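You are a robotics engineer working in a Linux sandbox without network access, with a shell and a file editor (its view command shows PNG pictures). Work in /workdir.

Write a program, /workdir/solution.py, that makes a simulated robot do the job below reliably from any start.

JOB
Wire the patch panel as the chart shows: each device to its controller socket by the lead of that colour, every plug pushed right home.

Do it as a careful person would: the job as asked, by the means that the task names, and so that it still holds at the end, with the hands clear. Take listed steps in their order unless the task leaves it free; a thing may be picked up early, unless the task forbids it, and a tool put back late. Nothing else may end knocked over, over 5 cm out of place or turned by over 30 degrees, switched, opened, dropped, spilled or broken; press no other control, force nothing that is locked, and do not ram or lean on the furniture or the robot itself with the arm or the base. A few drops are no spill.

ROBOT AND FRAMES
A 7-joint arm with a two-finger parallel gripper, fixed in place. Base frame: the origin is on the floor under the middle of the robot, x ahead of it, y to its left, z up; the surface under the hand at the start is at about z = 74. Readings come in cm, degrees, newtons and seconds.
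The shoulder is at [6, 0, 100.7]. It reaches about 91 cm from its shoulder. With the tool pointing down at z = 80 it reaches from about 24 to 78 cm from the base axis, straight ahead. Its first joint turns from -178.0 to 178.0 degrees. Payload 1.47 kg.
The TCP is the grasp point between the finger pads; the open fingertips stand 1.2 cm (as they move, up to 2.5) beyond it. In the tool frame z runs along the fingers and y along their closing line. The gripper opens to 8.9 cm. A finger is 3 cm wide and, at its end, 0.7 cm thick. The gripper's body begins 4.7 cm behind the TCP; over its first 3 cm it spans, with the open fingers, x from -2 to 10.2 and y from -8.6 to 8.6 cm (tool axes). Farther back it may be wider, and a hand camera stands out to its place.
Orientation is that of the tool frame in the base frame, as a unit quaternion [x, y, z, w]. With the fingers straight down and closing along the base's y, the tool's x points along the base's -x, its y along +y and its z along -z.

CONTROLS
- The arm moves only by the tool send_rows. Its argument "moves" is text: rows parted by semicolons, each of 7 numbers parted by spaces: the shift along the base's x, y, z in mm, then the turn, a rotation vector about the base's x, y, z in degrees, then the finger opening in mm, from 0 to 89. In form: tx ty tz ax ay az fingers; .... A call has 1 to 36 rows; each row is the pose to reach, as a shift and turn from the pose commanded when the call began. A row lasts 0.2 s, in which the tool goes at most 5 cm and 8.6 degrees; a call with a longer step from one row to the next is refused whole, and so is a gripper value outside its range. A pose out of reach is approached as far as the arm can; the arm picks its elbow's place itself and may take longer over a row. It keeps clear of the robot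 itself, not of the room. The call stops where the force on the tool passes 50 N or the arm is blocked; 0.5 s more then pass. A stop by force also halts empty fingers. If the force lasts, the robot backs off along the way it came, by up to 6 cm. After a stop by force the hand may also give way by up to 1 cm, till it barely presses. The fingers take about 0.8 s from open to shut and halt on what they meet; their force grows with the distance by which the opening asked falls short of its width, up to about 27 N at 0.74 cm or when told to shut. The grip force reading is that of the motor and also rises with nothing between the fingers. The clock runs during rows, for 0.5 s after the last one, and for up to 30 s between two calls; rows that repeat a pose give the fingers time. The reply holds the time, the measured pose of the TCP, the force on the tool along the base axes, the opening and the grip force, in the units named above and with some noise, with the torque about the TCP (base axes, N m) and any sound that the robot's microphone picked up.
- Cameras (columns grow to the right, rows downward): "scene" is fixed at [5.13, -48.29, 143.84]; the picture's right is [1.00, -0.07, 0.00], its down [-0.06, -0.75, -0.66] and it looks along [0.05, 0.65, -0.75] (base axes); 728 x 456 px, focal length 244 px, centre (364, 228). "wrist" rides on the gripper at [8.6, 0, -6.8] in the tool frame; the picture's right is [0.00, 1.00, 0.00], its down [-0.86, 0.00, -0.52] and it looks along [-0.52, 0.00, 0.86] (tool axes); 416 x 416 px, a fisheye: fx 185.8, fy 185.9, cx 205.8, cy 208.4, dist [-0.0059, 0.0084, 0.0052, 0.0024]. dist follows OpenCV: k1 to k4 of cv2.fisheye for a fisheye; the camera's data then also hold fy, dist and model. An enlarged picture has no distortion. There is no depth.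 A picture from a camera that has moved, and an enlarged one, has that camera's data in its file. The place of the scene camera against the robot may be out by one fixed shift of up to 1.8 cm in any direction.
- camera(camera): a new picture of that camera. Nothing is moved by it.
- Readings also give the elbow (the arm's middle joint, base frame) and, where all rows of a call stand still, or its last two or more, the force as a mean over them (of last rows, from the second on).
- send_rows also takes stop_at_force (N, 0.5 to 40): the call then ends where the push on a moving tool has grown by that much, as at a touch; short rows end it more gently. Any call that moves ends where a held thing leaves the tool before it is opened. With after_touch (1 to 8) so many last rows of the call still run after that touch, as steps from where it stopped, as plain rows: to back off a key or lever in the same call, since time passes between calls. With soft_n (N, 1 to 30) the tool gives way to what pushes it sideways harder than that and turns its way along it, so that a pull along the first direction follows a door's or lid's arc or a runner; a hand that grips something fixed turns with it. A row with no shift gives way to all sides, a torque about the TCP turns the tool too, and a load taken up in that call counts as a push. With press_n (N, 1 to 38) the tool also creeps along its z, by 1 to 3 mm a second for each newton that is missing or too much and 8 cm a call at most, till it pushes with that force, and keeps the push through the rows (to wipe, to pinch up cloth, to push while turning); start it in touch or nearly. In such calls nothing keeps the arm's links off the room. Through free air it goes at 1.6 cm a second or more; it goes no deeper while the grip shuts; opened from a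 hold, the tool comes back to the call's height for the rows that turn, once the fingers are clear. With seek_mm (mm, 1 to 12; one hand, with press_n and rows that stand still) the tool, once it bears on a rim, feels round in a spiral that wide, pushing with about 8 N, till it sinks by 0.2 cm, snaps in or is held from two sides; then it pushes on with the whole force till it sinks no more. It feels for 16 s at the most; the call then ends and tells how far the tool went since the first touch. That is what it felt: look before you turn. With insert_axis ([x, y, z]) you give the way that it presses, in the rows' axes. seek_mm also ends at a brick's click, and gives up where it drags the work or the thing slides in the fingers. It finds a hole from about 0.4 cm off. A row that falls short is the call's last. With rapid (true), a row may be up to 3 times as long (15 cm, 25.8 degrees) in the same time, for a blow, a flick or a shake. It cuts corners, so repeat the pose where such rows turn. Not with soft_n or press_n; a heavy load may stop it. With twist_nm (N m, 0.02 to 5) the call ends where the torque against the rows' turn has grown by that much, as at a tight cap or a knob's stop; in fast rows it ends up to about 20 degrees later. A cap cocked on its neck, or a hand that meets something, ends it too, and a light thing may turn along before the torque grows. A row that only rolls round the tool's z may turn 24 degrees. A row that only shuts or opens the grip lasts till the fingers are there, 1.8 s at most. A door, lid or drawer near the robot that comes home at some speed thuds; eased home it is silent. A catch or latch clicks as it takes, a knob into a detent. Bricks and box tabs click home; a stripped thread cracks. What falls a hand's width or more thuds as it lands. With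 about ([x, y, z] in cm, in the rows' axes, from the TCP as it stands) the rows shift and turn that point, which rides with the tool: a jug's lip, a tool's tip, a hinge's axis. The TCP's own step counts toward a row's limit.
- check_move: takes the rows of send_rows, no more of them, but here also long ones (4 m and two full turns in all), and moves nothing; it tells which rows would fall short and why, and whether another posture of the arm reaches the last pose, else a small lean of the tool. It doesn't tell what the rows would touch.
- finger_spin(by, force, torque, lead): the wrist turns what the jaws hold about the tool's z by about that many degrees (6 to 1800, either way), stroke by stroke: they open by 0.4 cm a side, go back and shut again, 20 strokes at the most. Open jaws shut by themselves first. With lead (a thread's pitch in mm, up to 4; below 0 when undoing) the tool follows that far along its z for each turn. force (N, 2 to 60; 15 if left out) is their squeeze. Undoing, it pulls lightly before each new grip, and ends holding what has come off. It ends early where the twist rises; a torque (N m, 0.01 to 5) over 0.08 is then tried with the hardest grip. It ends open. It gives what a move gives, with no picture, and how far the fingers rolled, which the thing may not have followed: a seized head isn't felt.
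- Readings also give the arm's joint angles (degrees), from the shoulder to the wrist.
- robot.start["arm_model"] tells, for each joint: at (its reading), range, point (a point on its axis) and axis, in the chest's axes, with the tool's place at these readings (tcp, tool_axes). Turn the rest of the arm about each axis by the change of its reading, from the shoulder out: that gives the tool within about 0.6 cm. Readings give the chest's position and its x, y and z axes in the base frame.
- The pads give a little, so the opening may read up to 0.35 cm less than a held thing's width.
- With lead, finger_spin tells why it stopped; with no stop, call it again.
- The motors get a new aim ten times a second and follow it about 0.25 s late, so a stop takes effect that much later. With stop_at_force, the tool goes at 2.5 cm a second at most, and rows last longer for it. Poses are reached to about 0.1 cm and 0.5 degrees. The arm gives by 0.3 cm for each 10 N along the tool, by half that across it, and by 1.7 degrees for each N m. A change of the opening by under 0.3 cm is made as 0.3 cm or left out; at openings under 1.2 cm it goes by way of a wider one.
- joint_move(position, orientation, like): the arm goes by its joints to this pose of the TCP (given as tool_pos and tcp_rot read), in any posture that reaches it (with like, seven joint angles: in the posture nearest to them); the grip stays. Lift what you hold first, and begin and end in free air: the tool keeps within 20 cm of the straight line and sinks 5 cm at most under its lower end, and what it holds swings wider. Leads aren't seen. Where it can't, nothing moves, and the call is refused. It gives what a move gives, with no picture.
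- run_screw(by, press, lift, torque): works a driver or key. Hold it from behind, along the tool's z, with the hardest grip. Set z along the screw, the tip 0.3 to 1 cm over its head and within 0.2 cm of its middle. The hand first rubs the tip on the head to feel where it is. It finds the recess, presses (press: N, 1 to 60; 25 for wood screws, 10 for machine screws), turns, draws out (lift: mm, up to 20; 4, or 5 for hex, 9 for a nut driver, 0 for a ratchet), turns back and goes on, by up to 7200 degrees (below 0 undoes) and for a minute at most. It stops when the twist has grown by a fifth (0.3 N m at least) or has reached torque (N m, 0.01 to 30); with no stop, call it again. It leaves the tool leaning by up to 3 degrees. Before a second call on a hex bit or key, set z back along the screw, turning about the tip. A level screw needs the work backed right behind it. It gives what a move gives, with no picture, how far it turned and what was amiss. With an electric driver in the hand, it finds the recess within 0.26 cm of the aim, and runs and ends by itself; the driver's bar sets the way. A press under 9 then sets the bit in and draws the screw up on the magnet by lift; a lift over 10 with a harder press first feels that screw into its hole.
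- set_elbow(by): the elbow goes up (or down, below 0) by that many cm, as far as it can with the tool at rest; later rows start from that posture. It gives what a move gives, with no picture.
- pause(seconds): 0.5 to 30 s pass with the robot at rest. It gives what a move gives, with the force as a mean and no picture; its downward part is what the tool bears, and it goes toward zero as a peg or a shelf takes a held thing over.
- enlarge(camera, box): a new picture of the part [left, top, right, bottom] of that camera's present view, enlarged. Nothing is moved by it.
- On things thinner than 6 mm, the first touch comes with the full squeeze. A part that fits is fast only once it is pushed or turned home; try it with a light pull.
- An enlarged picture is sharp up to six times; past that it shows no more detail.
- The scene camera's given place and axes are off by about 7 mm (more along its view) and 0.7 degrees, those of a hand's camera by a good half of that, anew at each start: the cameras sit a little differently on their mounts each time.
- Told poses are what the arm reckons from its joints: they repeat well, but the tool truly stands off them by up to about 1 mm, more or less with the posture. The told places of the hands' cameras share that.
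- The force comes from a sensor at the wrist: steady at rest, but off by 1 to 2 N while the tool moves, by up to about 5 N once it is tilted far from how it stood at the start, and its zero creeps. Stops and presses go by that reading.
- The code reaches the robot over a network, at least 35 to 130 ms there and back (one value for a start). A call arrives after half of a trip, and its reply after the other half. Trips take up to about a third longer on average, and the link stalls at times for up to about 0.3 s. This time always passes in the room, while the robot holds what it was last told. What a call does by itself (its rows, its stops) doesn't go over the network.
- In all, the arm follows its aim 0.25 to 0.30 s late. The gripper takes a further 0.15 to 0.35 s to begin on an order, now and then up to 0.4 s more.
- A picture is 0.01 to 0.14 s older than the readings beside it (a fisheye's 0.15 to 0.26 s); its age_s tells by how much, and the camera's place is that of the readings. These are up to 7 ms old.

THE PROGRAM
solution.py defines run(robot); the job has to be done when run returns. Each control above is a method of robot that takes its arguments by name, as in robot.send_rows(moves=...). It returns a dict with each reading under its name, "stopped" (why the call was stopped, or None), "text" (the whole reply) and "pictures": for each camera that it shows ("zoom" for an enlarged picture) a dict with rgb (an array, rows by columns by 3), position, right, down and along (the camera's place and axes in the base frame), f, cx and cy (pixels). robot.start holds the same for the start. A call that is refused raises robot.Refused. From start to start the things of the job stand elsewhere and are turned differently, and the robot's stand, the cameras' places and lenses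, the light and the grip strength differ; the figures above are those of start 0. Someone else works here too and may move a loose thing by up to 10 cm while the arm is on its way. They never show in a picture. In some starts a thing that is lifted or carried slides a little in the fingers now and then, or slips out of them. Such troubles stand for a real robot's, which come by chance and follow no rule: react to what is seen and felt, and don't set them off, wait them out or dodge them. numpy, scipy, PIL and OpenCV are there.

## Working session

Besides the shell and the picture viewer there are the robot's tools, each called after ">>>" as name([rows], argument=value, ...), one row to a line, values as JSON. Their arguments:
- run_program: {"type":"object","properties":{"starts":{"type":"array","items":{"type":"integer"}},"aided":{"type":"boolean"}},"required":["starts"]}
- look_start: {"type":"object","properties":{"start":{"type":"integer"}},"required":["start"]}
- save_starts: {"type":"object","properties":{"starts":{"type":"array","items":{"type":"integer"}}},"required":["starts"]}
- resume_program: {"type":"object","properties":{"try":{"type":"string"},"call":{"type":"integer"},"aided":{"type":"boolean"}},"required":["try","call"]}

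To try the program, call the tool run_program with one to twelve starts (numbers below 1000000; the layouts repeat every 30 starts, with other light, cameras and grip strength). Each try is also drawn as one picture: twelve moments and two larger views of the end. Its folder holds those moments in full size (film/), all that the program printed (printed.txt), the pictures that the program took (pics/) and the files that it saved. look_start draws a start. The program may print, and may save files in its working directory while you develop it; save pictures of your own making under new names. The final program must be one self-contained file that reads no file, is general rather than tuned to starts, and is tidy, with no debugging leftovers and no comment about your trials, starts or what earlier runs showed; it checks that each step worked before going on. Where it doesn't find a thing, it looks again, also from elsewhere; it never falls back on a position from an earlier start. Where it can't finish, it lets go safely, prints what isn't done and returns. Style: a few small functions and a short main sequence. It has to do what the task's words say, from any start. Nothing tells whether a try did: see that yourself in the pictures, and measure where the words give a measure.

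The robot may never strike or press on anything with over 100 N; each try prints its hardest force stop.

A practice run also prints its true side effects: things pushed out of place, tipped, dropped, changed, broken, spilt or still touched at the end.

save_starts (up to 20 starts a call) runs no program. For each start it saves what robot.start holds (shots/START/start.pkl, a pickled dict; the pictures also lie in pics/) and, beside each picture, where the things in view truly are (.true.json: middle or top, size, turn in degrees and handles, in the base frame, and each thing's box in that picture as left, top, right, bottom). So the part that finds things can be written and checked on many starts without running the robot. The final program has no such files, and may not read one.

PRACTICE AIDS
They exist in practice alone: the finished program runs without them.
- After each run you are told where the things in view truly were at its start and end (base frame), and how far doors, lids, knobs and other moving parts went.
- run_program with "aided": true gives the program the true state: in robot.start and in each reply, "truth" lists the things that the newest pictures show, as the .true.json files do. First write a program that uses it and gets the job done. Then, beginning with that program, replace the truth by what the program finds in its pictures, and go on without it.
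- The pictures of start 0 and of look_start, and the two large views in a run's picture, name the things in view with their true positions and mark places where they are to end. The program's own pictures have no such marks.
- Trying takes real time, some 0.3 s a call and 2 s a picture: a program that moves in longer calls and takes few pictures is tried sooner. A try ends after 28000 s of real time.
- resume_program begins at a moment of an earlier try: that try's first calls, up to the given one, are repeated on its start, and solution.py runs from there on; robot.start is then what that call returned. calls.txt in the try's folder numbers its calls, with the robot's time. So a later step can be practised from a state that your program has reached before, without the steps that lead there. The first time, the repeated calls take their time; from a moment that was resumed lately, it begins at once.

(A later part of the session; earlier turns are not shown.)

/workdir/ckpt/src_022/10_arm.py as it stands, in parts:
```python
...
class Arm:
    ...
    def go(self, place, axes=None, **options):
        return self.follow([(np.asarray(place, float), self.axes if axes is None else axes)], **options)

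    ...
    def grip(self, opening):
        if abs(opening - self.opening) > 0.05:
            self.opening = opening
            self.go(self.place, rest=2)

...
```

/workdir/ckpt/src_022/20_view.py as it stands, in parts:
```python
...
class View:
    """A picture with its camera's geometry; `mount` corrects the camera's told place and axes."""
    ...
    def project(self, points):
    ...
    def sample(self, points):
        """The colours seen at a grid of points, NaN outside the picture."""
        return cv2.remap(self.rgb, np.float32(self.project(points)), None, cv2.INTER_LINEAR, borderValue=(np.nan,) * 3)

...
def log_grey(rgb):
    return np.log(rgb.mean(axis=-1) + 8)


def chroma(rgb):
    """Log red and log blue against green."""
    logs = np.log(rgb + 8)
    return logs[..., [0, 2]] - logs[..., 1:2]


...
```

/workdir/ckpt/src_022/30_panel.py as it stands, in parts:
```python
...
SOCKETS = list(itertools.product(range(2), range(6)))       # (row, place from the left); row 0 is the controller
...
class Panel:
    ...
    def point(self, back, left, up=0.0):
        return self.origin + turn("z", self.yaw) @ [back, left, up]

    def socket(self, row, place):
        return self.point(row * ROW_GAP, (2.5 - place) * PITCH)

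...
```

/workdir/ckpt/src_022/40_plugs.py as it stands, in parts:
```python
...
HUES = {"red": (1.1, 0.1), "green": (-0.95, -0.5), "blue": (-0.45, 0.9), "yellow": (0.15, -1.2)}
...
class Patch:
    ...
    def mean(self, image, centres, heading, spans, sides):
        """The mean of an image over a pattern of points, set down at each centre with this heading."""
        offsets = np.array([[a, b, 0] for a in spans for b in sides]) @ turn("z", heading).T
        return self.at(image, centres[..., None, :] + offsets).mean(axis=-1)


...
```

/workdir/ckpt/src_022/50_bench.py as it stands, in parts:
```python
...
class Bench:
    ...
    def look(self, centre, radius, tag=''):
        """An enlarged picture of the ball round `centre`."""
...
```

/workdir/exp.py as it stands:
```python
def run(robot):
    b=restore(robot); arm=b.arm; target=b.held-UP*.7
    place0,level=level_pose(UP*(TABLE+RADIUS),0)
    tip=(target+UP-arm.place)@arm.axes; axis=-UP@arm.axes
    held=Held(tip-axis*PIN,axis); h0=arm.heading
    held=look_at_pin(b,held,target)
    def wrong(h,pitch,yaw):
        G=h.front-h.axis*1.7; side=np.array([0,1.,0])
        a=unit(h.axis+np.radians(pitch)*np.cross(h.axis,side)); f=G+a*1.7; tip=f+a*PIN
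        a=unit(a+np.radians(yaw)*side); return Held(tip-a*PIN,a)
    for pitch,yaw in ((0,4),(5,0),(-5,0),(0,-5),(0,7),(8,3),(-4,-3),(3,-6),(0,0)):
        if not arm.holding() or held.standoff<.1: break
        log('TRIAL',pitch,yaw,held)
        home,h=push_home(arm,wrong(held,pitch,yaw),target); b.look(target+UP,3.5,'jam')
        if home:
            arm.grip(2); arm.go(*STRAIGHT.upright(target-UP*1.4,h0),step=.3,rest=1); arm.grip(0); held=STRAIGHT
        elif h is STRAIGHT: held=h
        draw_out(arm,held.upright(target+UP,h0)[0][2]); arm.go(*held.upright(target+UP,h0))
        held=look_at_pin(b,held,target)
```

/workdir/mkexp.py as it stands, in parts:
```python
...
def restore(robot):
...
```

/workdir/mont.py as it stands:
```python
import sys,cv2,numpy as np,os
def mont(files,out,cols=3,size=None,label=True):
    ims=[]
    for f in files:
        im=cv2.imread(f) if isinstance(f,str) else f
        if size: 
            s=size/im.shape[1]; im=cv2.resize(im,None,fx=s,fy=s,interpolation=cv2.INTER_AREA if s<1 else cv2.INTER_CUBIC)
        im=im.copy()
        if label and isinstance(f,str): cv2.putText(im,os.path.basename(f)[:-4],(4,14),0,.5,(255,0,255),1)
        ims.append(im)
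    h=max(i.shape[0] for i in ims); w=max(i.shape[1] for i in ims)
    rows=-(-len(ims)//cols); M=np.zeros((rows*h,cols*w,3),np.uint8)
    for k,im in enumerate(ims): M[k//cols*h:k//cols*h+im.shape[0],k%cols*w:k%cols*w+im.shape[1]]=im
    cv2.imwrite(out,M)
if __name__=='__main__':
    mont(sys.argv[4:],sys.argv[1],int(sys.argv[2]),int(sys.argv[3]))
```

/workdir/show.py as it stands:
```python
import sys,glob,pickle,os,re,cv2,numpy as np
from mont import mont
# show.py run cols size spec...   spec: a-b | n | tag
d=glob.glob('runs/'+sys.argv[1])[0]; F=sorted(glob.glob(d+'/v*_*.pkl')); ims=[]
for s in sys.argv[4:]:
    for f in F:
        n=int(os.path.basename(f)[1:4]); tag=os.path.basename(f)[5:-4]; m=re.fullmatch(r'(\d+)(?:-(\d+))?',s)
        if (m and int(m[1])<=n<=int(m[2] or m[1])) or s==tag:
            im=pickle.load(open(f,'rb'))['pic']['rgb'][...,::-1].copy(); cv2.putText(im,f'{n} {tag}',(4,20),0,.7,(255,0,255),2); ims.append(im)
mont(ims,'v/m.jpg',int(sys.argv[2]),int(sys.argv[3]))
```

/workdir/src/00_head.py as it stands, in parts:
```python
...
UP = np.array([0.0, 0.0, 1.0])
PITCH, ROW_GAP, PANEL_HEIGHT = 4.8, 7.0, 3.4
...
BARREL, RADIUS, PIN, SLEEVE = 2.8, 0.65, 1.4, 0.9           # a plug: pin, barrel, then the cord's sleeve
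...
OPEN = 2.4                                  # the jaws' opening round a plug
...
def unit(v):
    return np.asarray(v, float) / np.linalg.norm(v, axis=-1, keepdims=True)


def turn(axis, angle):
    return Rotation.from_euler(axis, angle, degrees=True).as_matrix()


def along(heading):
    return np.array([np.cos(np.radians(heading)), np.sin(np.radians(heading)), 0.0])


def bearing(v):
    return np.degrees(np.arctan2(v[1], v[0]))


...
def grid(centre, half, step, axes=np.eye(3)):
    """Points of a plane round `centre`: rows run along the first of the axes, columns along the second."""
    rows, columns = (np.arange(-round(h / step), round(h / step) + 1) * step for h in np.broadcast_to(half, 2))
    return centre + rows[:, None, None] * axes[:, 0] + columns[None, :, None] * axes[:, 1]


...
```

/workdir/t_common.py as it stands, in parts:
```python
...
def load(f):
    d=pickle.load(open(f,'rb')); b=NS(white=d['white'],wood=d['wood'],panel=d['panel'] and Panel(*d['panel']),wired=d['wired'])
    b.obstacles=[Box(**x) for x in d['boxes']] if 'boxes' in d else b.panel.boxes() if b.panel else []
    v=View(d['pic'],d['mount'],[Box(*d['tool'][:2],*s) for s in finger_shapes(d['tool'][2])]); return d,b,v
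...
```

View /workdir/v/m.jpg

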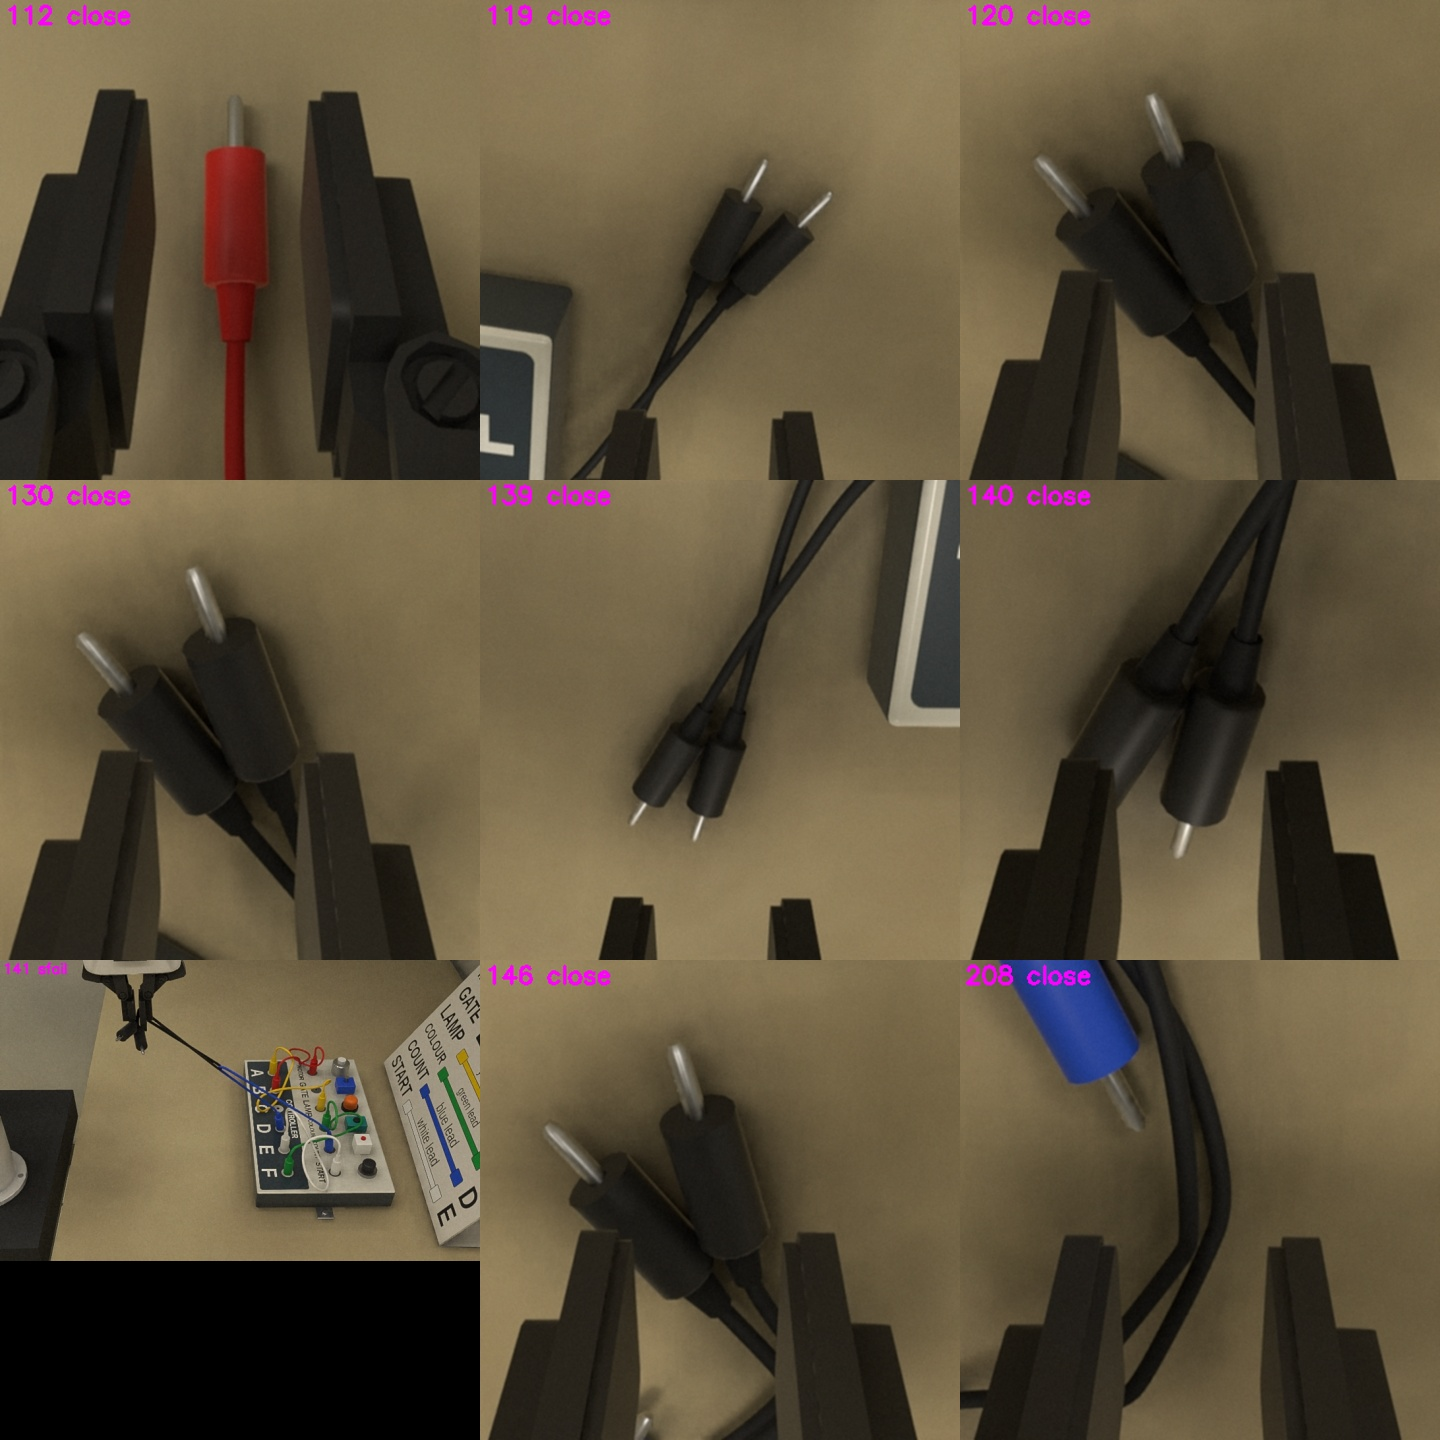

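```bash
cd /workdir && for r in 021_start50 021_start34 022_start56; do echo == $r; grep -B4 -A3 '^SNAG' runs/$r/log.txt | cut -c1-130; done; grep -n -B2 -A12 '^UNPLUG' runs/022_start59/log.txt | cut -c1-110; cat mkexp.py; grep -c . runs/022_start32/calls.txt; awk '$0 ~ /231[0-9]\./' runs/022_start32/calls.txt | cut -c1-120 | head
```

```text
== 021_start50
STUCK a move was refused
scene 80 fail [[68.8, -17.0, 78.5], [61.8, -12.2, 78.5], [61.8, 7.0, 78.5], [68.8, -2.6, 78.5], [61.8, -7.4, 78.5], [68.8, -12.2, 
   . 822.7 [ 45.02 -25.9   79.88] [-1.7, 0.2, -0.9] 2.37 0.1 [-18  91 -88  47  86 149 175]  
SHORT [-1.28  2.48 -7.25] 0.88
SNAG 0 [-1.28  2.48 -1.37]
   . 823.5 [ 44.99 -26.07  80.  ] [-1.6, -0.2, -1.0] 2.37 0.0 [-18  93 -92  46  89 150 175]  
SHORT [-1.31  2.31 -7.62] 0.0
SNAG 0 [-1.31  2.31 -1.25]
   . 824.3 [ 44.99 -26.05  79.98] [-2.2, -0.1, -0.9] 2.37 0.0 [-18  93 -92  45  89 150 175]  
SHORT [-2.46  4.55 -5.68] 0.52
SNAG 2.5 [-1.31  2.33 -1.27]
   . 825.1 [ 45.04 -26.14  79.96] [-2.0, -0.1, -0.7] 2.37 0.0 [-19  93 -92  45  89 150 176]  
SHORT [-3.56  6.68 -3.25] 0.1
SNAG 5 [-1.26  2.24 -1.29]
   . 829.7 [ 44.94 -25.68  89.66] [-2.1, -0.1, -0.6] 2.37 0.0 [-19  82 -89  45  80 156 175]  
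   . 830.5 [ 44.94 -25.66  89.76] [-2.2, 0.0, -0.6] 2.37 0.0 [-19  82 -89  45  80 156 176]  
SHORT [ 0.02  0.06 -4.24] 0.0
SNAG -3 [-1.36  2.72  8.51]
   . 831.3 [ 44.94 -25.66  89.75] [-2.0, -0.2, -0.9] 2.37 0.1 [-19  82 -89  45  80 156 176]  
SHORT [ 0.    0.   -4.25] 0.0
   . 835.5 [ 41.47  -4.3  100.01] [-0.7, 0.0, 0.0] 2.37 0.1 [ -6 -35  -1 148   0  53   0]  
== 021_start34
   . 1253.5 [62.62  1.43 80.85] [0.3, 0.6, 2.9] 1.28 27.7 [-16  24  14 119  39  25  93]  
SEAT True 0.44:3 0.54:5 0.82:4 0.86:7 0.86:8 0.87:12 0.91:13 0.96:16 1.16:15r 1.61:12*r
   . 1255.1 [62.61  1.41 80.82] [0.0, 0.1, 2.5] 2.36 0.1 [-16  24  14 119  39  25  93]  
   . 1258.3 [61.64  0.28 85.5 ] [-0.1, 0.5, -0.4] 2.36 0.1 [-16  17  12 121  37  31  95] row 13: the force on the tool changed by 
SNAG 0 [0.06 0.08 1.56]
   . 1263.0 [61.52  0.2  91.53] [-0.3, 0.5, 0.3] 2.36 0.1 [-16  11  10 119  33  39 101]  
   . 1264.6 [61.57  0.12 93.97] [0.0, 0.6, 0.4] 2.36 0.1 [-16   9  10 117  31  43 103]  
scene 117 ok [[56.8, -2.0, 78.5], [63.8, 7.6, 78.5], [63.8, 22.0, 78.5], [56.8, 17.2, 78.5], [56.8, 2.8, 78.5], [63.8, -2.0, 78.5]
== 022_start56
   . 557.6 [51.56 -1.92 81.03] [1.0, 0.8, 0.5] 1.29 24.3 [ -20   11   20  133  -19   35 -105]  
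SEAT True 0.41:3 0.51:5 0.77:3 0.85:6 0.90:8 0.94:10 0.96:13 1.01:16 1.58:8*r
   . 559.2 [51.51 -1.94 81.  ] [0.0, 0.5, 0.0] 2.36 0.0 [ -20   11   20  133  -19   35 -105]  
   . 560.9 [51.47 -1.73 82.58] [0.0, 0.1, -0.3] 2.36 0.2 [ -20    9   20  133  -17   37 -106] row 6: the force on the tool changed
SNAG 0 [ 0.12 -0.22 -1.89]
   . 565.5 [51.36 -1.5  92.07] [-0.1, 0.2, -0.2] 2.39 0.0 [ -20   -2   21  128   -8   52 -114]  
   . 566.9 [51.35 -1.53 93.92] [0.2, 0.3, 0.0] 2.36 0.0 [ -20   -3   21  126   -7   55 -114]  
scene 58 ok []
1039-   . 1288.1 [50.75  8.85 80.88] [0.9, 0.9, 2.2] 2.37 0.0 [ 20  11   0 135 -48  36 -58]  
1040-   . 1289.9 [50.76  8.87 80.85] [1.8, 1.6, 2.4] 1.29 25.6 [ 20  11   0 135 -48  36 -58]  
1041:UNPLUG (0, 1) [0.   0.05 0.1 ] 1.29
1042-   . 1291.1 [50.74  8.84 80.87] [2.7, 2.0, -5.4] 1.29 26.3 [ 20  11   0 135 -48  36 -58]  
1043-   . 1292.3 [50.75  8.82 81.09] [1.0, 2.5, -8.6] 1.29 26.2 [ 19  11   0 135 -47  37 -59]  
1044-   . 1293.5 [50.78  8.78 81.69] [-1.5, 1.1, -2.5] 1.29 25.6 [ 20  10   0 135 -46  38 -60]  
1045-   . 1294.7 [50.74  8.87 82.06] [1.3, 1.4, -0.2] 1.29 25.8 [ 20  10   0 135 -46  38 -60]  pop
1046-   . 1295.9 [50.71  8.83 82.25] [1.3, 1.5, -0.3] 1.29 25.7 [ 20   9   0 135 -46  38 -60]  
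1047-   . 1297.2 [50.72  8.85 82.58] [1.0, 1.6, -0.5] 1.29 25.6 [ 20   9   0 135 -46  38 -61]  
1048-   . 1298.2 [50.71  8.84 82.44] [1.3, 1.5, -0.4] 1.29 25.9 [ 20   9   0 135 -46  38 -61]  
1049-   . 1299.0 [50.69  8.83 83.21] [1.2, 1.3, -0.1] 1.29 25.2 [ 19   8   0 135 -45  39 -62]  
1050-place [34.   21.05 74.65] 112.0 1.09 20
1051-   . 1304.0 [ 33.62  -4.   112.47] [-1.8, 0.3, -0.3] 1.29 26.0 [   9   -7  -41  107   30  125 -140]  
1052-   . 1308.0 [34.06 21.03 80.97] [-1.6, 0.0, -0.5] 1.29 26.1 [  23   16  -18  143   67   74 -159]  
1053-   . 1312.0 [34.02 21.06 76.56] [-1.9, -0.1, 1.0] 1.29 25.7 [  23   25  -18  141   71   74 -166] row 17: 
# mkexp.py RUN PIC exp.py : solution.py = src + restore() from that picture's state + experiment
import sys,glob,pickle,base64,re,zlib,numpy as np
run,n,exp=sys.argv[1:4]
f=glob.glob(f'runs/{run}/v{int(n):03d}_*.pkl')[0]; d=pickle.load(open(f,'rb')); d.pop('truth',None)
lay=int(run.split('start')[1])%30; st=pickle.load(open(f'shots/{lay}/start.pkl','rb'))
if int(run.split('start')[1])>=30: st=pickle.load(open(f'runs/{run}/start.pkl','rb'))
st={k:v for k,v in st.items() if k not in('truth',)}
for p in st['pictures'].values(): p['rgb']=np.zeros_like(p['rgb'])
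d['pic']=None
blob=base64.b64encode(zlib.compress(pickle.dumps((st,d)))).decode()
src=''.join(open(f).read() for f in sorted(glob.glob('src/*.py')))
src+=f'''
def restore(robot):
    import base64,zlib
    st,d=pickle.loads(zlib.decompress(base64.b64decode("{blob}")))
    class R:
        start=st
        def __getattr__(s,k): return getattr(robot,k)
    b=Bench(R()); b.mount=d['mount']; b.panel=Panel(*d['panel']); b.white=d['white']; b.wood=d['wood']; b.wired=dict.fromkeys(d['wired'])
    b.chart={{'red':((0,1),(1,0)),'black':((0,2),(1,1)),'yellow':((0,0),(1,2)),'green':((0,5),(1,3)),'blue':((0,3),(1,4)),'white':((0,4),(1,5))}}
    b.update(*[Box(**x) for x in d["boxes"][:5]])
    b.arm.note(robot.send_rows(moves='0 0 0 0 0 0 %.1f'%(0 if robot.start['gripper_force']>15 else 10*robot.start['gripper_width'])) if 'tool_pos' not in robot.start else robot.start)
    b.arm.opening=0 if b.arm.reply['gripper_force']>15 else OPEN
    b.held=d['centre']; return b
'''
open('solution.py','w').write(src+open(exp).read()); compile(open('solution.py').read(),'s','exec')
print('clock',d['clock']); print([l for l in open(f'runs/{run}/calls.txt') if abs(float(l.split()[1])-d['clock'])<0.3])
1597
1460 2311.0 s send_rows
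1461 2312.2 s send_rows
1462 2313.1 s send_rows
1463 2314.9 s send_rows
1464 2316.2 s send_rows
1465 2317.3 s send_rows
1466 2318.4 s send_rows
1467 2319.6 s send_rows
```

```bash
cd /workdir && cat t_common.py t_fin.py; python - <<'E'
import pickle
d=pickle.load(open('runs/022_start32/v270_end.pkl','rb')); print(d['pic']['rgb'].shape,d['pic']['f'],d['white'],d['wood'])
E
cat > exp_snag.py <<'E'
def shot(b,tag):
    v=View(b.robot.start['pictures']['scene']); c=b.arm.place+UP*2; uv=v.project(c); r=v.focal[0]*13/np.linalg.norm(c-v.origin)
    rep=b.robot.enlarge(camera='scene',box=[int(uv[0]-r),int(uv[1]-r),int(uv[0]+r),int(uv[1]+r)]); b.count+=1
    pickle.dump(dict(pic=rep['pictures']['zoom']),open(f'v{b.count:03d}_{tag}.pkl','wb'))
    b.look(b.arm.place,6,tag)
def run(robot):
    b=restore(robot); arm=b.arm
    shot(b,'a')
    arm.grip(OPEN); shot(b,'b')
    start=arm.place - arm.axes[:, 2] * 3.5
    print(arm.go(start,step=.5,stop_at_force=3.5),arm.reply['ft_torque']); shot(b,'c')
    arm.grip(4.5); shot(b,'d')
    print(arm.go(start,step=.5,stop_at_force=3.5),arm.reply['ft_torque']); shot(b,'e')
    print(arm.go(start+UP*8,step=.5,stop_at_force=3.5),arm.reply['ft_torque']); shot(b,'f')
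E
python mkexp.py 022_start32 268 exp_snag.py
```

```text
import os,glob,warnings; os.environ.setdefault('ECHO','1'); warnings.simplefilter('ignore')
for f in sorted(glob.glob('src/*.py')): exec(open(f).read())
from types import SimpleNamespace as NS
from mont import mont
def load(f):
    d=pickle.load(open(f,'rb')); b=NS(white=d['white'],wood=d['wood'],panel=d['panel'] and Panel(*d['panel']),wired=d['wired'])
    b.obstacles=[Box(**x) for x in d['boxes']] if 'boxes' in d else b.panel.boxes() if b.panel else []
    v=View(d['pic'],d['mount'],[Box(*d['tool'][:2],*s) for s in finger_shapes(d['tool'][2])]); return d,b,v
def patch_of(f):
    d,b,v=load(f); c=at_height(d['centre'],TABLE+RADIUS); r=d['radius']; return d,b,v,Patch(v,grid(c,r*1.15,max(.06,r/170)),b)
import os; os.environ['ECHO']=''
exec(open('t_common.py').read())
for tag in ('end','cal'):
    rows={}
    for r in sorted(glob.glob('runs/01[67]_*')):
        for k,f in enumerate(sorted(glob.glob(r+f'/v*_{tag}.pkl'))[:5]):
            d,b,v=load(f)
            if tag=='cal':
                d2,b,_=load(sorted(glob.glob(r+'/v*_wide.pkl'))[0]); v=View(d['pic'],d2['mount'])
            for s in SOCKETS:
                c=b.panel.socket(*s); p,sh=find_ring(v,c,s[0],0.15)
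                rows.setdefault((k,s in b.wired if tag=='end' else False),[]).append(sh)
    for k in sorted(rows): x=np.array(rows[k]); print(tag,k,len(x),np.percentile(x,[0,10,25,50,75,90,100]).round(2))
(416, 416, 3) 273.8 [ 0.04770947 -0.1352787 ] [ 0.11742544 -0.2970333 ]
clock 2292.1
['1443 2292.1 s send_rows\n', '1444 2292.2 s enlarge\n']
```

>>> resume_program(try="022_start32", call=1462)

```text
start 32: the program ran to its end; ended at 2324 s after 17 calls; force stops 2, the hardest at 61 N; side effects: none; picture: runs/023_start32/film.png
truly, at the start (base frame, cm): patch lead middle [50.5, 43.6, 74.2]; plug middle [39.6, 41.5, 74.6], turned -80.0 degrees; plug middle [40.3, 37.6, 74.6], turned -80.0 degrees; patch lead middle [69.5, 40.9, 74.2]; plug middle [58.2, 43.8, 74.6], turned -94.0 degrees; plug middle [57.9, 39.8, 74.6], turned -94.0 degrees; patch lead middle [58.5, 31.5, 74.2]; plug middle [47.0, 30.8, 74.6], turned -81.0 degrees; plug middle [47.7, 26.9, 74.6], turned -81.0 degrees; patch lead middle [62.4, -14.0, 74.2]; plug middle [51.1, -11.3, 74.6], turned -93.0 degrees; plug middle [50.8, -15.3, 74.6], turned -93.0 degrees; patch lead middle [51.0, -24.6, 74.4]; plug middle [40.7, -19.0, 74.6], turned -110.0 degrees; plug middle [39.4, -22.8, 74.6], turned -107.0 degrees; patch lead middle [55.2, -24.3, 74.6]
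truly, at the end (base frame, cm): patch lead middle [31.1, -0.1, 74.7]; plug middle [28.2, 14.5, 74.7], turned 130.0 degrees; plug middle [34.2, -16.0, 74.7], turned 54.0 degrees; patch lead middle [56.3, 23.2, 79.9]; plug middle [58.8, 22.0, 78.5], turned 63.0 degrees; plug middle [51.8, 17.2, 78.5], turned -37.0 degrees; patch lead middle [54.0, -2.0, 81.0]; plug middle [58.8, -2.0, 78.5], turned 5.0 degrees; plug middle [51.8, 2.8, 78.5], turned -19.0 degrees; patch lead middle [53.7, 14.7, 80.5]; plug middle [51.8, 22.0, 78.5], turned -144.0 degrees; plug middle [58.8, 12.4, 78.5], turned 73.0 degrees; patch lead middle [53.3, 0.9, 80.6]; plug middle [51.8, 7.6, 78.5], turned -177.0 degrees; plug middle [58.8, 2.8, 78.5], turned -34.0 degrees; patch lead middle [58.5, 10.6, 80.6]
stopped in row 4: the force on the tool changed by as much as was asked; the commanded pose now lies on the row's line, as far along as the tool got [-0.06, -0.1, 0.02]
None [-0.08, -0.1, 0.02]
None [-0.07, -0.13, 0.02]
```

```bash
cd /workdir && python show.py 023_start32 4 400 1 3 5 7 2 4 6 8 9 11 10 12; cut -c1-120 runs/023_start32/log.txt | grep '^   \.'
```

```text
   . 0.0 [ 37.23  11.46 110.5 ] [0.0, 0.0, 0.0] 8.9 0.0 [  74  -38  -36  119  -21   93 -137]  
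   . 2313.1 [58.46  3.29 81.17] [0.1, 0.0, 0.1] 1.28 28.2 [  -1   21    7  118  -15   38 -114]  
   . 2315.0 [58.45  3.28 81.13] [-1.5, 0.3, -1.4] 2.3 0.1 [  -1   21    7  118  -15   38 -114]  
   . 2316.4 [58.37  3.34 81.55] [-1.9, 0.3, -2.7] 2.3 0.1 [  -1   20    7  118  -15   39 -114] row 4: the force on the t
   . 2318.3 [58.46  3.33 81.66] [-0.7, 0.7, -0.6] 4.51 0.1 [  -1   20    7  118  -15   39 -114]  
   . 2320.2 [58.24  3.71 84.53] [-0.7, 0.5, -0.7] 4.51 0.0 [  -2   17    8  118  -14   43 -115]  
   . 2324.3 [58.15  3.61 92.66] [-0.9, 0.4, -0.6] 4.51 0.0 [  -2   10    9  112  -10   55 -119]  
```

View /workdir/v/m.jpg

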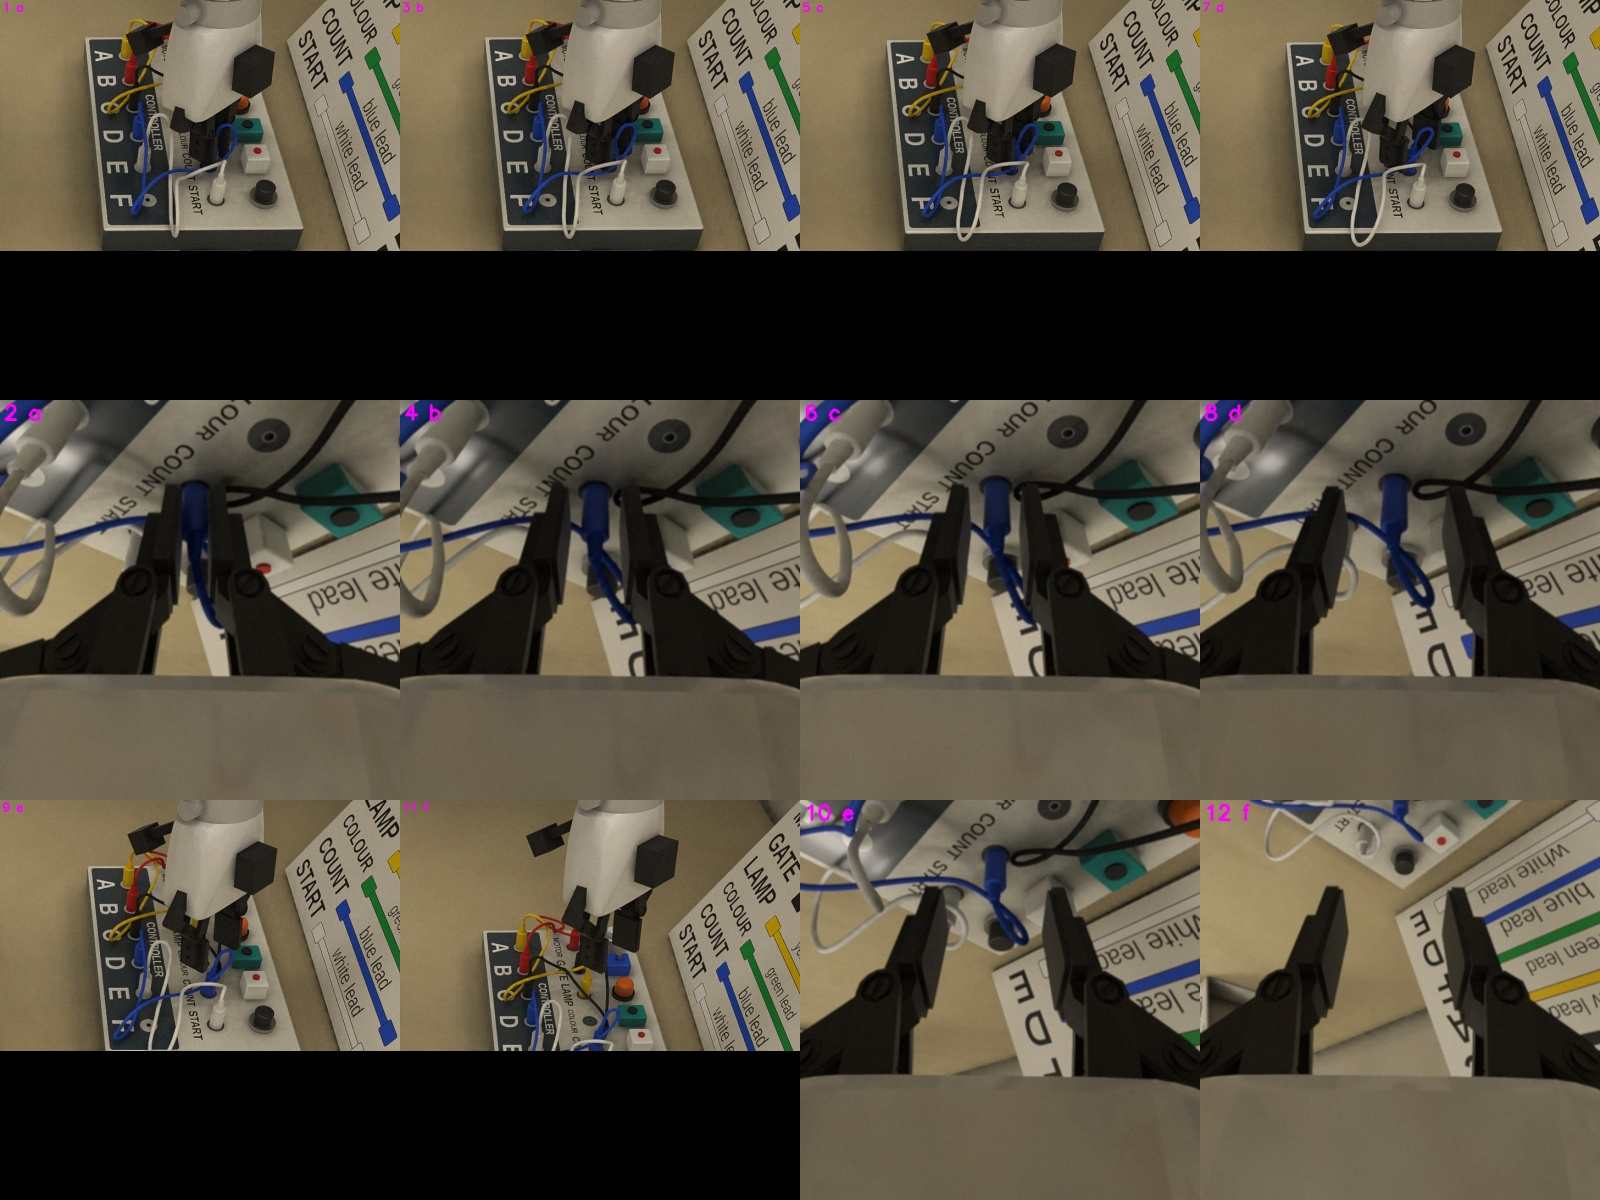

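```bash
cd /workdir && cat > t_stand.py <<'E'
import os; os.environ['ECHO']=''
exec(open('t_common.py').read())
CH={'red':((0,1),(1,0)),'black':((0,2),(1,1)),'yellow':((0,0),(1,2)),'green':((0,5),(1,3)),'blue':((0,3),(1,4)),'white':((0,4),(1,5))}
def looks(v,panel,white,s):
    c=panel.socket(*s); toward=bearing(v.origin-c)
    pts=np.array([[c+along(toward+a)*RADIUS+UP*z for a in np.linspace(-45,45,7)] for z in np.linspace(.2,2.6,13)])
    rgb=v.sample(pts)
    top=np.nanpercentile(log_grey(v.sample(grid(panel.point(ROW_GAP,0),(2.5,14),.2,turn('z',panel.yaw)))),70)
    return np.dstack([chroma(rgb)-white,log_grey(rgb)-top])
if __name__=='__main__':
  rows={}
  for r in sorted(glob.glob('runs/02[12]_*')):
    if '41' in r[-2:] or '32' in r[-2:]: continue
    for k,f in enumerate(sorted(glob.glob(r+'/v*_end.pkl'))[-4:]):
        d,b,v=load(f)
        for c,ss in CH.items():
            for s in ss: rows.setdefault((c,s[0],'in'),[]).append(np.nanmedian(looks(v,b.panel,b.white,s),(0,1)))
    for f in sorted(glob.glob(r+'/v*_cal.pkl'))[:5]:
        v=View(pickle.load(open(f,'rb'))['pic'],d['mount'])
        for s in SOCKETS:
            l=looks(v,b.panel,b.white,s)
            rows.setdefault(('x',s[0],'low'),[]).append(np.nanmedian(l[:4],(0,1))); rows.setdefault(('x',s[0],'high'),[]).append(np.nanmedian(l[7:],(0,1)))
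  for k in sorted(rows): x=np.array(rows[k]); print(k,len(x),*[np.nanpercentile(x[:,i],[3,20,50,80,97]).round(2) for i in range(3)])
E
python t_stand.py
```

```text
('black', 0, 'in') 88 [-0.14 -0.04 -0.02 -0.01  0.02] [-0.02  0.03  0.05  0.1   0.46] [-1.68 -1.54 -1.4  -1.27 -0.9 ]
('black', 1, 'in') 88 [-0.01 -0.    0.    0.06  0.48] [-0.47 -0.04  0.01  0.02  0.04] [-1.48 -1.36 -1.3  -1.03 -0.93]
('blue', 0, 'in') 88 [-0.51 -0.41 -0.34 -0.22 -0.1 ] [0.29 0.62 0.76 0.82 0.87] [-1.15 -1.06 -0.86 -0.71 -0.57]
('blue', 1, 'in') 88 [-0.6  -0.37 -0.31 -0.21 -0.15] [0.08 0.56 0.68 0.76 0.83] [-0.97 -0.87 -0.74 -0.63 -0.52]
('green', 0, 'in') 88 [-1.06 -1.   -0.88 -0.44 -0.21] [-0.65 -0.62 -0.57 -0.33 -0.15] [-1.29 -1.19 -1.11 -0.99 -0.75]
('green', 1, 'in') 88 [-0.97 -0.82 -0.65 -0.55 -0.22] [-0.59 -0.54 -0.46 -0.32  0.07] [-1.19 -1.04 -0.95 -0.77 -0.67]
('red', 0, 'in') 88 [0.34 0.56 1.11 1.24 1.31] [-0.48 -0.01  0.    0.02  0.04] [-1.03 -0.95 -0.89 -0.78 -0.54]
('red', 1, 'in') 88 [0.67 0.98 1.12 1.21 1.28] [-0.34 -0.05 -0.02 -0.01  0.01] [-0.99 -0.9  -0.82 -0.76 -0.66]
('white', 0, 'in') 88 [-0.1  -0.02 -0.01 -0.01 -0.  ] [0.01 0.02 0.03 0.04 0.22] [-0.52 -0.41 -0.23  0.03  0.17]
('white', 1, 'in') 88 [-0.06 -0.02 -0.01 -0.01 -0.  ] [-0.03 -0.    0.01  0.02  0.04] [-0.41 -0.28 -0.18 -0.07  0.03]
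('x', 0, 'high') 660 [-0.15 -0.06 -0.01 -0.01 -0.  ] [0.01 0.02 0.03 0.09 0.14] [-1.09 -0.63 -0.07  0.03  0.15]
('x', 0, 'low') 660 [-0.02 -0.01 -0.01 -0.01 -0.  ] [-0.01  0.02  0.02  0.03  0.05] [-0.28 -0.09 -0.02  0.07  0.22]
('x', 1, 'high') 660 [-0.04 -0.03 -0.02 -0.    0.  ] [-0.01  0.    0.03  0.06  0.07] [-0.91 -0.83 -0.74 -0.01  0.04]
('x', 1, 'low') 660 [-0.04 -0.04 -0.03 -0.03 -0.02] [0.04 0.05 0.06 0.07 0.07] [-0.95 -0.85 -0.81 -0.76 -0.72]
('yellow', 0, 'in') 88 [0.12 0.15 0.18 0.19 0.28] [-1.6  -1.51 -1.18 -0.66 -0.47] [-0.69 -0.59 -0.5  -0.38 -0.28]
('yellow', 1, 'in') 88 [0.12 0.15 0.17 0.18 0.29] [-1.28 -1.15 -0.97 -0.71 -0.45] [-0.7  -0.53 -0.47 -0.36 -0.3 ]
```

```bash
cd /workdir && cat > t_stand2.py <<'E'
import os; os.environ['ECHO']=''
exec(open('t_common.py').read())
CH={'red':((0,1),(1,0)),'black':((0,2),(1,1)),'yellow':((0,0),(1,2)),'green':((0,5),(1,3)),'blue':((0,3),(1,4)),'white':((0,4),(1,5))}
def standing(view, panel, socket, colour, white):
    foot = panel.socket(*socket)
    ways = np.array([along(bearing(view.origin - foot) + angle) for angle in np.linspace(-50, 50, 9)])
    rgb = view.sample(foot + ways * RADIUS + np.linspace(0.15, BARREL - 0.2, 15)[:, None, None] * UP)
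    top = view.sample(grid(panel.point(ROW_GAP, 0), (2.5, 14), 0.2, turn("z", panel.yaw)))
    tint, light = chroma(rgb) - white, log_grey(rgb) - np.nanpercentile(log_grey(top), 70)
    if colour in HUES:
        like = tint @ unit(HUES[colour]) > np.maximum(0.25, 0.85 * np.linalg.norm(tint, axis=-1))
    else:
        like = (np.linalg.norm(tint, axis=-1) < 0.25) & (light > -0.6 if colour == "white" else light < -0.92)
    return like.reshape(3, -1).mean(axis=1).min()
rows={}; sec=[]; neg=[]
for r in sorted(glob.glob('runs/02[12]_*')):
    if '41' in r[-2:]: continue
    L=[load(f) for f in sorted(glob.glob(r+'/v*_end.pkl'))[-4:]]; d,b,_=L[0]
    cal=[View(pickle.load(open(f,'rb'))['pic'],d['mount']) for f in sorted(glob.glob(r+'/v*_cal.pkl'))[:5]]
    for c,ss in CH.items():
        for s in ss:
            x=[standing(v,b.panel,s,c,b.white) for _,_,v in L]; y=[standing(v,b.panel,s,c,b.white) for v in cal]
            rows.setdefault((c,s[0],'in'),[]).append(x); rows.setdefault((c,s[0],'out'),[]).append(y)
            if sorted(x)[-2]<.6: print(r,c,s,np.round(x,2))
for k in sorted(rows): x=np.array(rows[k]); print(k,(x>.5).mean(0).round(2),'2nd best',np.percentile(np.sort(x,1)[:,-2],[0,10,50,100]).round(2),'best',np.percentile(x.max(1),[0,100]).round(2))
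for n in (231,232,270,271):
    d,b,v=load(glob.glob(f'runs/022_start32/v{n}_*')[0]); print(n,{c:[round(standing(v,b.panel,s,c,b.white),2) for s in ss] for c,ss in CH.items()})
E
python t_stand2.py
```

```text
runs/021_start34 yellow (1, 2) [0.22 0.2  0.47 0.29]
runs/021_start34 blue (1, 4) [0.16 0.2  0.29 0.53]
runs/021_start37 black (1, 1) [0.89 0.29 0.49 0.07]
runs/021_start40 black (0, 2) [0.53 0.   0.22 0.04]
runs/021_start40 black (1, 1) [0.18 0.16 0.31 0.47]
runs/021_start42 black (0, 2) [0.22 0.11 0.09 0.27]
runs/021_start42 green (1, 3) [0.56 1.   0.33 0.53]
runs/021_start44 black (1, 1) [0.29 0.09 0.24 0.44]
runs/021_start44 yellow (1, 2) [0.   0.42 1.   0.29]
runs/021_start44 white (1, 5) [0.4  0.6  0.42 0.13]
runs/021_start45 green (1, 3) [0.47 0.4  0.4  0.71]
runs/021_start46 red (1, 0) [0.31 0.16 1.   0.13]
runs/021_start46 green (1, 3) [0.42 0.89 0.16 0.02]
runs/021_start46 blue (1, 4) [0.09 0.89 0.07 0.33]
runs/021_start47 black (0, 2) [0.82 0.02 0.49 0.2 ]
runs/021_start52 black (0, 2) [0.   0.13 0.51 0.2 ]
runs/021_start53 black (1, 1) [0.   0.02 0.84 0.56]
runs/021_start53 white (0, 4) [0.22 0.76 0.49 0.31]
runs/021_start54 black (0, 2) [0.96 0.31 0.53 0.04]
runs/021_start54 blue (1, 4) [0.58 0.29 0.16 1.  ]
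runs/022_start32 black (0, 2) [0.84 0.13 0.24 0.33]
runs/022_start32 blue (1, 4) [0.51 0.4  0.49 0.84]
runs/022_start35 black (1, 1) [0.53 0.33 0.49 0.53]
runs/022_start36 black (1, 1) [0.07 0.07 0.36 0.07]
runs/022_start36 green (1, 3) [0.29 0.31 0.36 1.  ]
runs/022_start49 yellow (1, 2) [0.16 0.22 0.78 0.24]
runs/022_start49 green (1, 3) [0.49 0.11 0.6  0.02]
runs/022_start51 white (1, 5) [0.42 0.44 0.33 0.96]
runs/022_start55 green (1, 3) [0.13 0.24 0.98 0.02]
runs/022_start55 blue (1, 4) [0.47 1.   0.51 0.42]
runs/022_start55 white (1, 5) [0.44 0.13 0.4  1.  ]
runs/022_start56 red (1, 0) [0.13 0.22 0.02 0.18]
runs/022_start56 blue (1, 4) [0.33 0.44 0.44 0.11]
runs/022_start59 black (1, 1) [1.   0.24 0.51 0.13]
('black', 0, 'in') [0.87 0.74 0.35 0.65] 2nd best [0.2  0.24 0.8  0.91] best [0.27 1.  ]
('black', 0, 'out') [0. 0. 0. 0. 0.] 2nd best [0.   0.   0.   0.04] best [0.02 0.13]
('black', 1, 'in') [0.78 0.52 0.65 0.57] 2nd best [0.07 0.35 0.84 1.  ] best [0.36 1.  ]
('black', 1, 'out') [0.   0.39 0.   0.   0.  ] 2nd best [0.   0.   0.   0.13] best [0.   0.58]
('blue', 0, 'in') [0.96 0.96 0.83 0.87] 2nd best [0.71 0.83 0.93 1.  ] best [0.8 1. ]
('blue', 0, 'out') [0. 0. 0. 0. 0.] 2nd best [0. 0. 0. 0.] best [0. 0.]
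('blue', 1, 'in') [0.57 0.78 0.43 0.83] 2nd best [0.29 0.46 1.   1.  ] best [0.44 1.  ]
('blue', 1, 'out') [0. 0. 0. 0. 0.] 2nd best [0. 0. 0. 0.] best [0. 0.]
('green', 0, 'in') [1.   1.   0.87 0.61] 2nd best [0.78 0.91 0.98 1.  ] best [0.96 1.  ]
('green', 0, 'out') [0. 0. 0. 0. 0.] 2nd best [0. 0. 0. 0.] best [0. 0.]
('green', 1, 'in') [0.7  0.61 0.78 0.7 ] 2nd best [0.24 0.43 0.93 1.  ] best [0.6 1. ]
('green', 1, 'out') [0. 0. 0. 0. 0.] 2nd best [0. 0. 0. 0.] best [0. 0.]
('red', 0, 'in') [0.91 0.96 0.96 0.96] 2nd best [0.87 0.96 0.98 1.  ] best [0.96 1.  ]
('red', 0, 'out') [0. 0. 0. 0. 0.] 2nd best [0. 0. 0. 0.] best [0. 0.]
('red', 1, 'in') [0.83 0.7  0.91 0.7 ] 2nd best [0.18 0.79 1.   1.  ] best [0.22 1.  ]
('red', 1, 'out') [0. 0. 0. 0. 0.] 2nd best [0. 0. 0. 0.] best [0. 0.]
('white', 0, 'in') [0.83 1.   0.7  0.96] 2nd best [0.49 1.   1.   1.  ] best [0.76 1.  ]
('white', 0, 'out') [1.   1.   1.   0.91 0.  ] 2nd best [0.82 0.87 0.93 1.  ] best [0.87 1.  ]
('white', 1, 'in') [0.7  0.83 0.52 0.87] 2nd best [0.42 0.53 1.   1.  ] best [0.6 1. ]
('white', 1, 'out') [0.   0.   0.   0.04 0.  ] 2nd best [0.07 0.07 0.09 0.16] best [0.11 0.58]
('yellow', 0, 'in') [1.   0.96 0.74 0.78] 2nd best [0.64 0.85 0.98 1.  ] best [0.89 1.  ]
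('yellow', 0, 'out') [0. 0. 0. 0. 0.] 2nd best [0. 0. 0. 0.] best [0. 0.]
('yellow', 1, 'in') [0.83 0.87 0.91 0.78] 2nd best [0.24 0.51 1.   1.  ] best [0.47 1.  ]
('yellow', 1, 'out') [0. 0. 0. 0. 0.] 2nd best [0. 0. 0. 0.] best [0. 0.]
231 {'red': [0.96, 1.0], 'black': [0.82, 0.82], 'yellow': [0.98, 1.0], 'green': [0.89, 0.76], 'blue': [0.0, 1.0], 'white': [0.89, 0.4]}
232 {'red': [0.96, 1.0], 'black': [0.13, 0.89], 'yellow': [0.96, 0.76], 'green': [0.76, 1.0], 'blue': [0.0, 0.11], 'white': [1.0, 1.0]}
270 {'red': [0.98, 1.0], 'black': [0.84, 0.89], 'yellow': [0.96, 1.0], 'green': [0.0, 0.0], 'blue': [0.96, 0.22], 'white': [1.0, 0.89]}
271 {'red': [0.91, 1.0], 'black': [0.13, 0.89], 'yellow': [0.96, 1.0], 'green': [0.0, 0.0], 'blue': [0.87, 0.47], 'white': [0.84, 1.0]}
```

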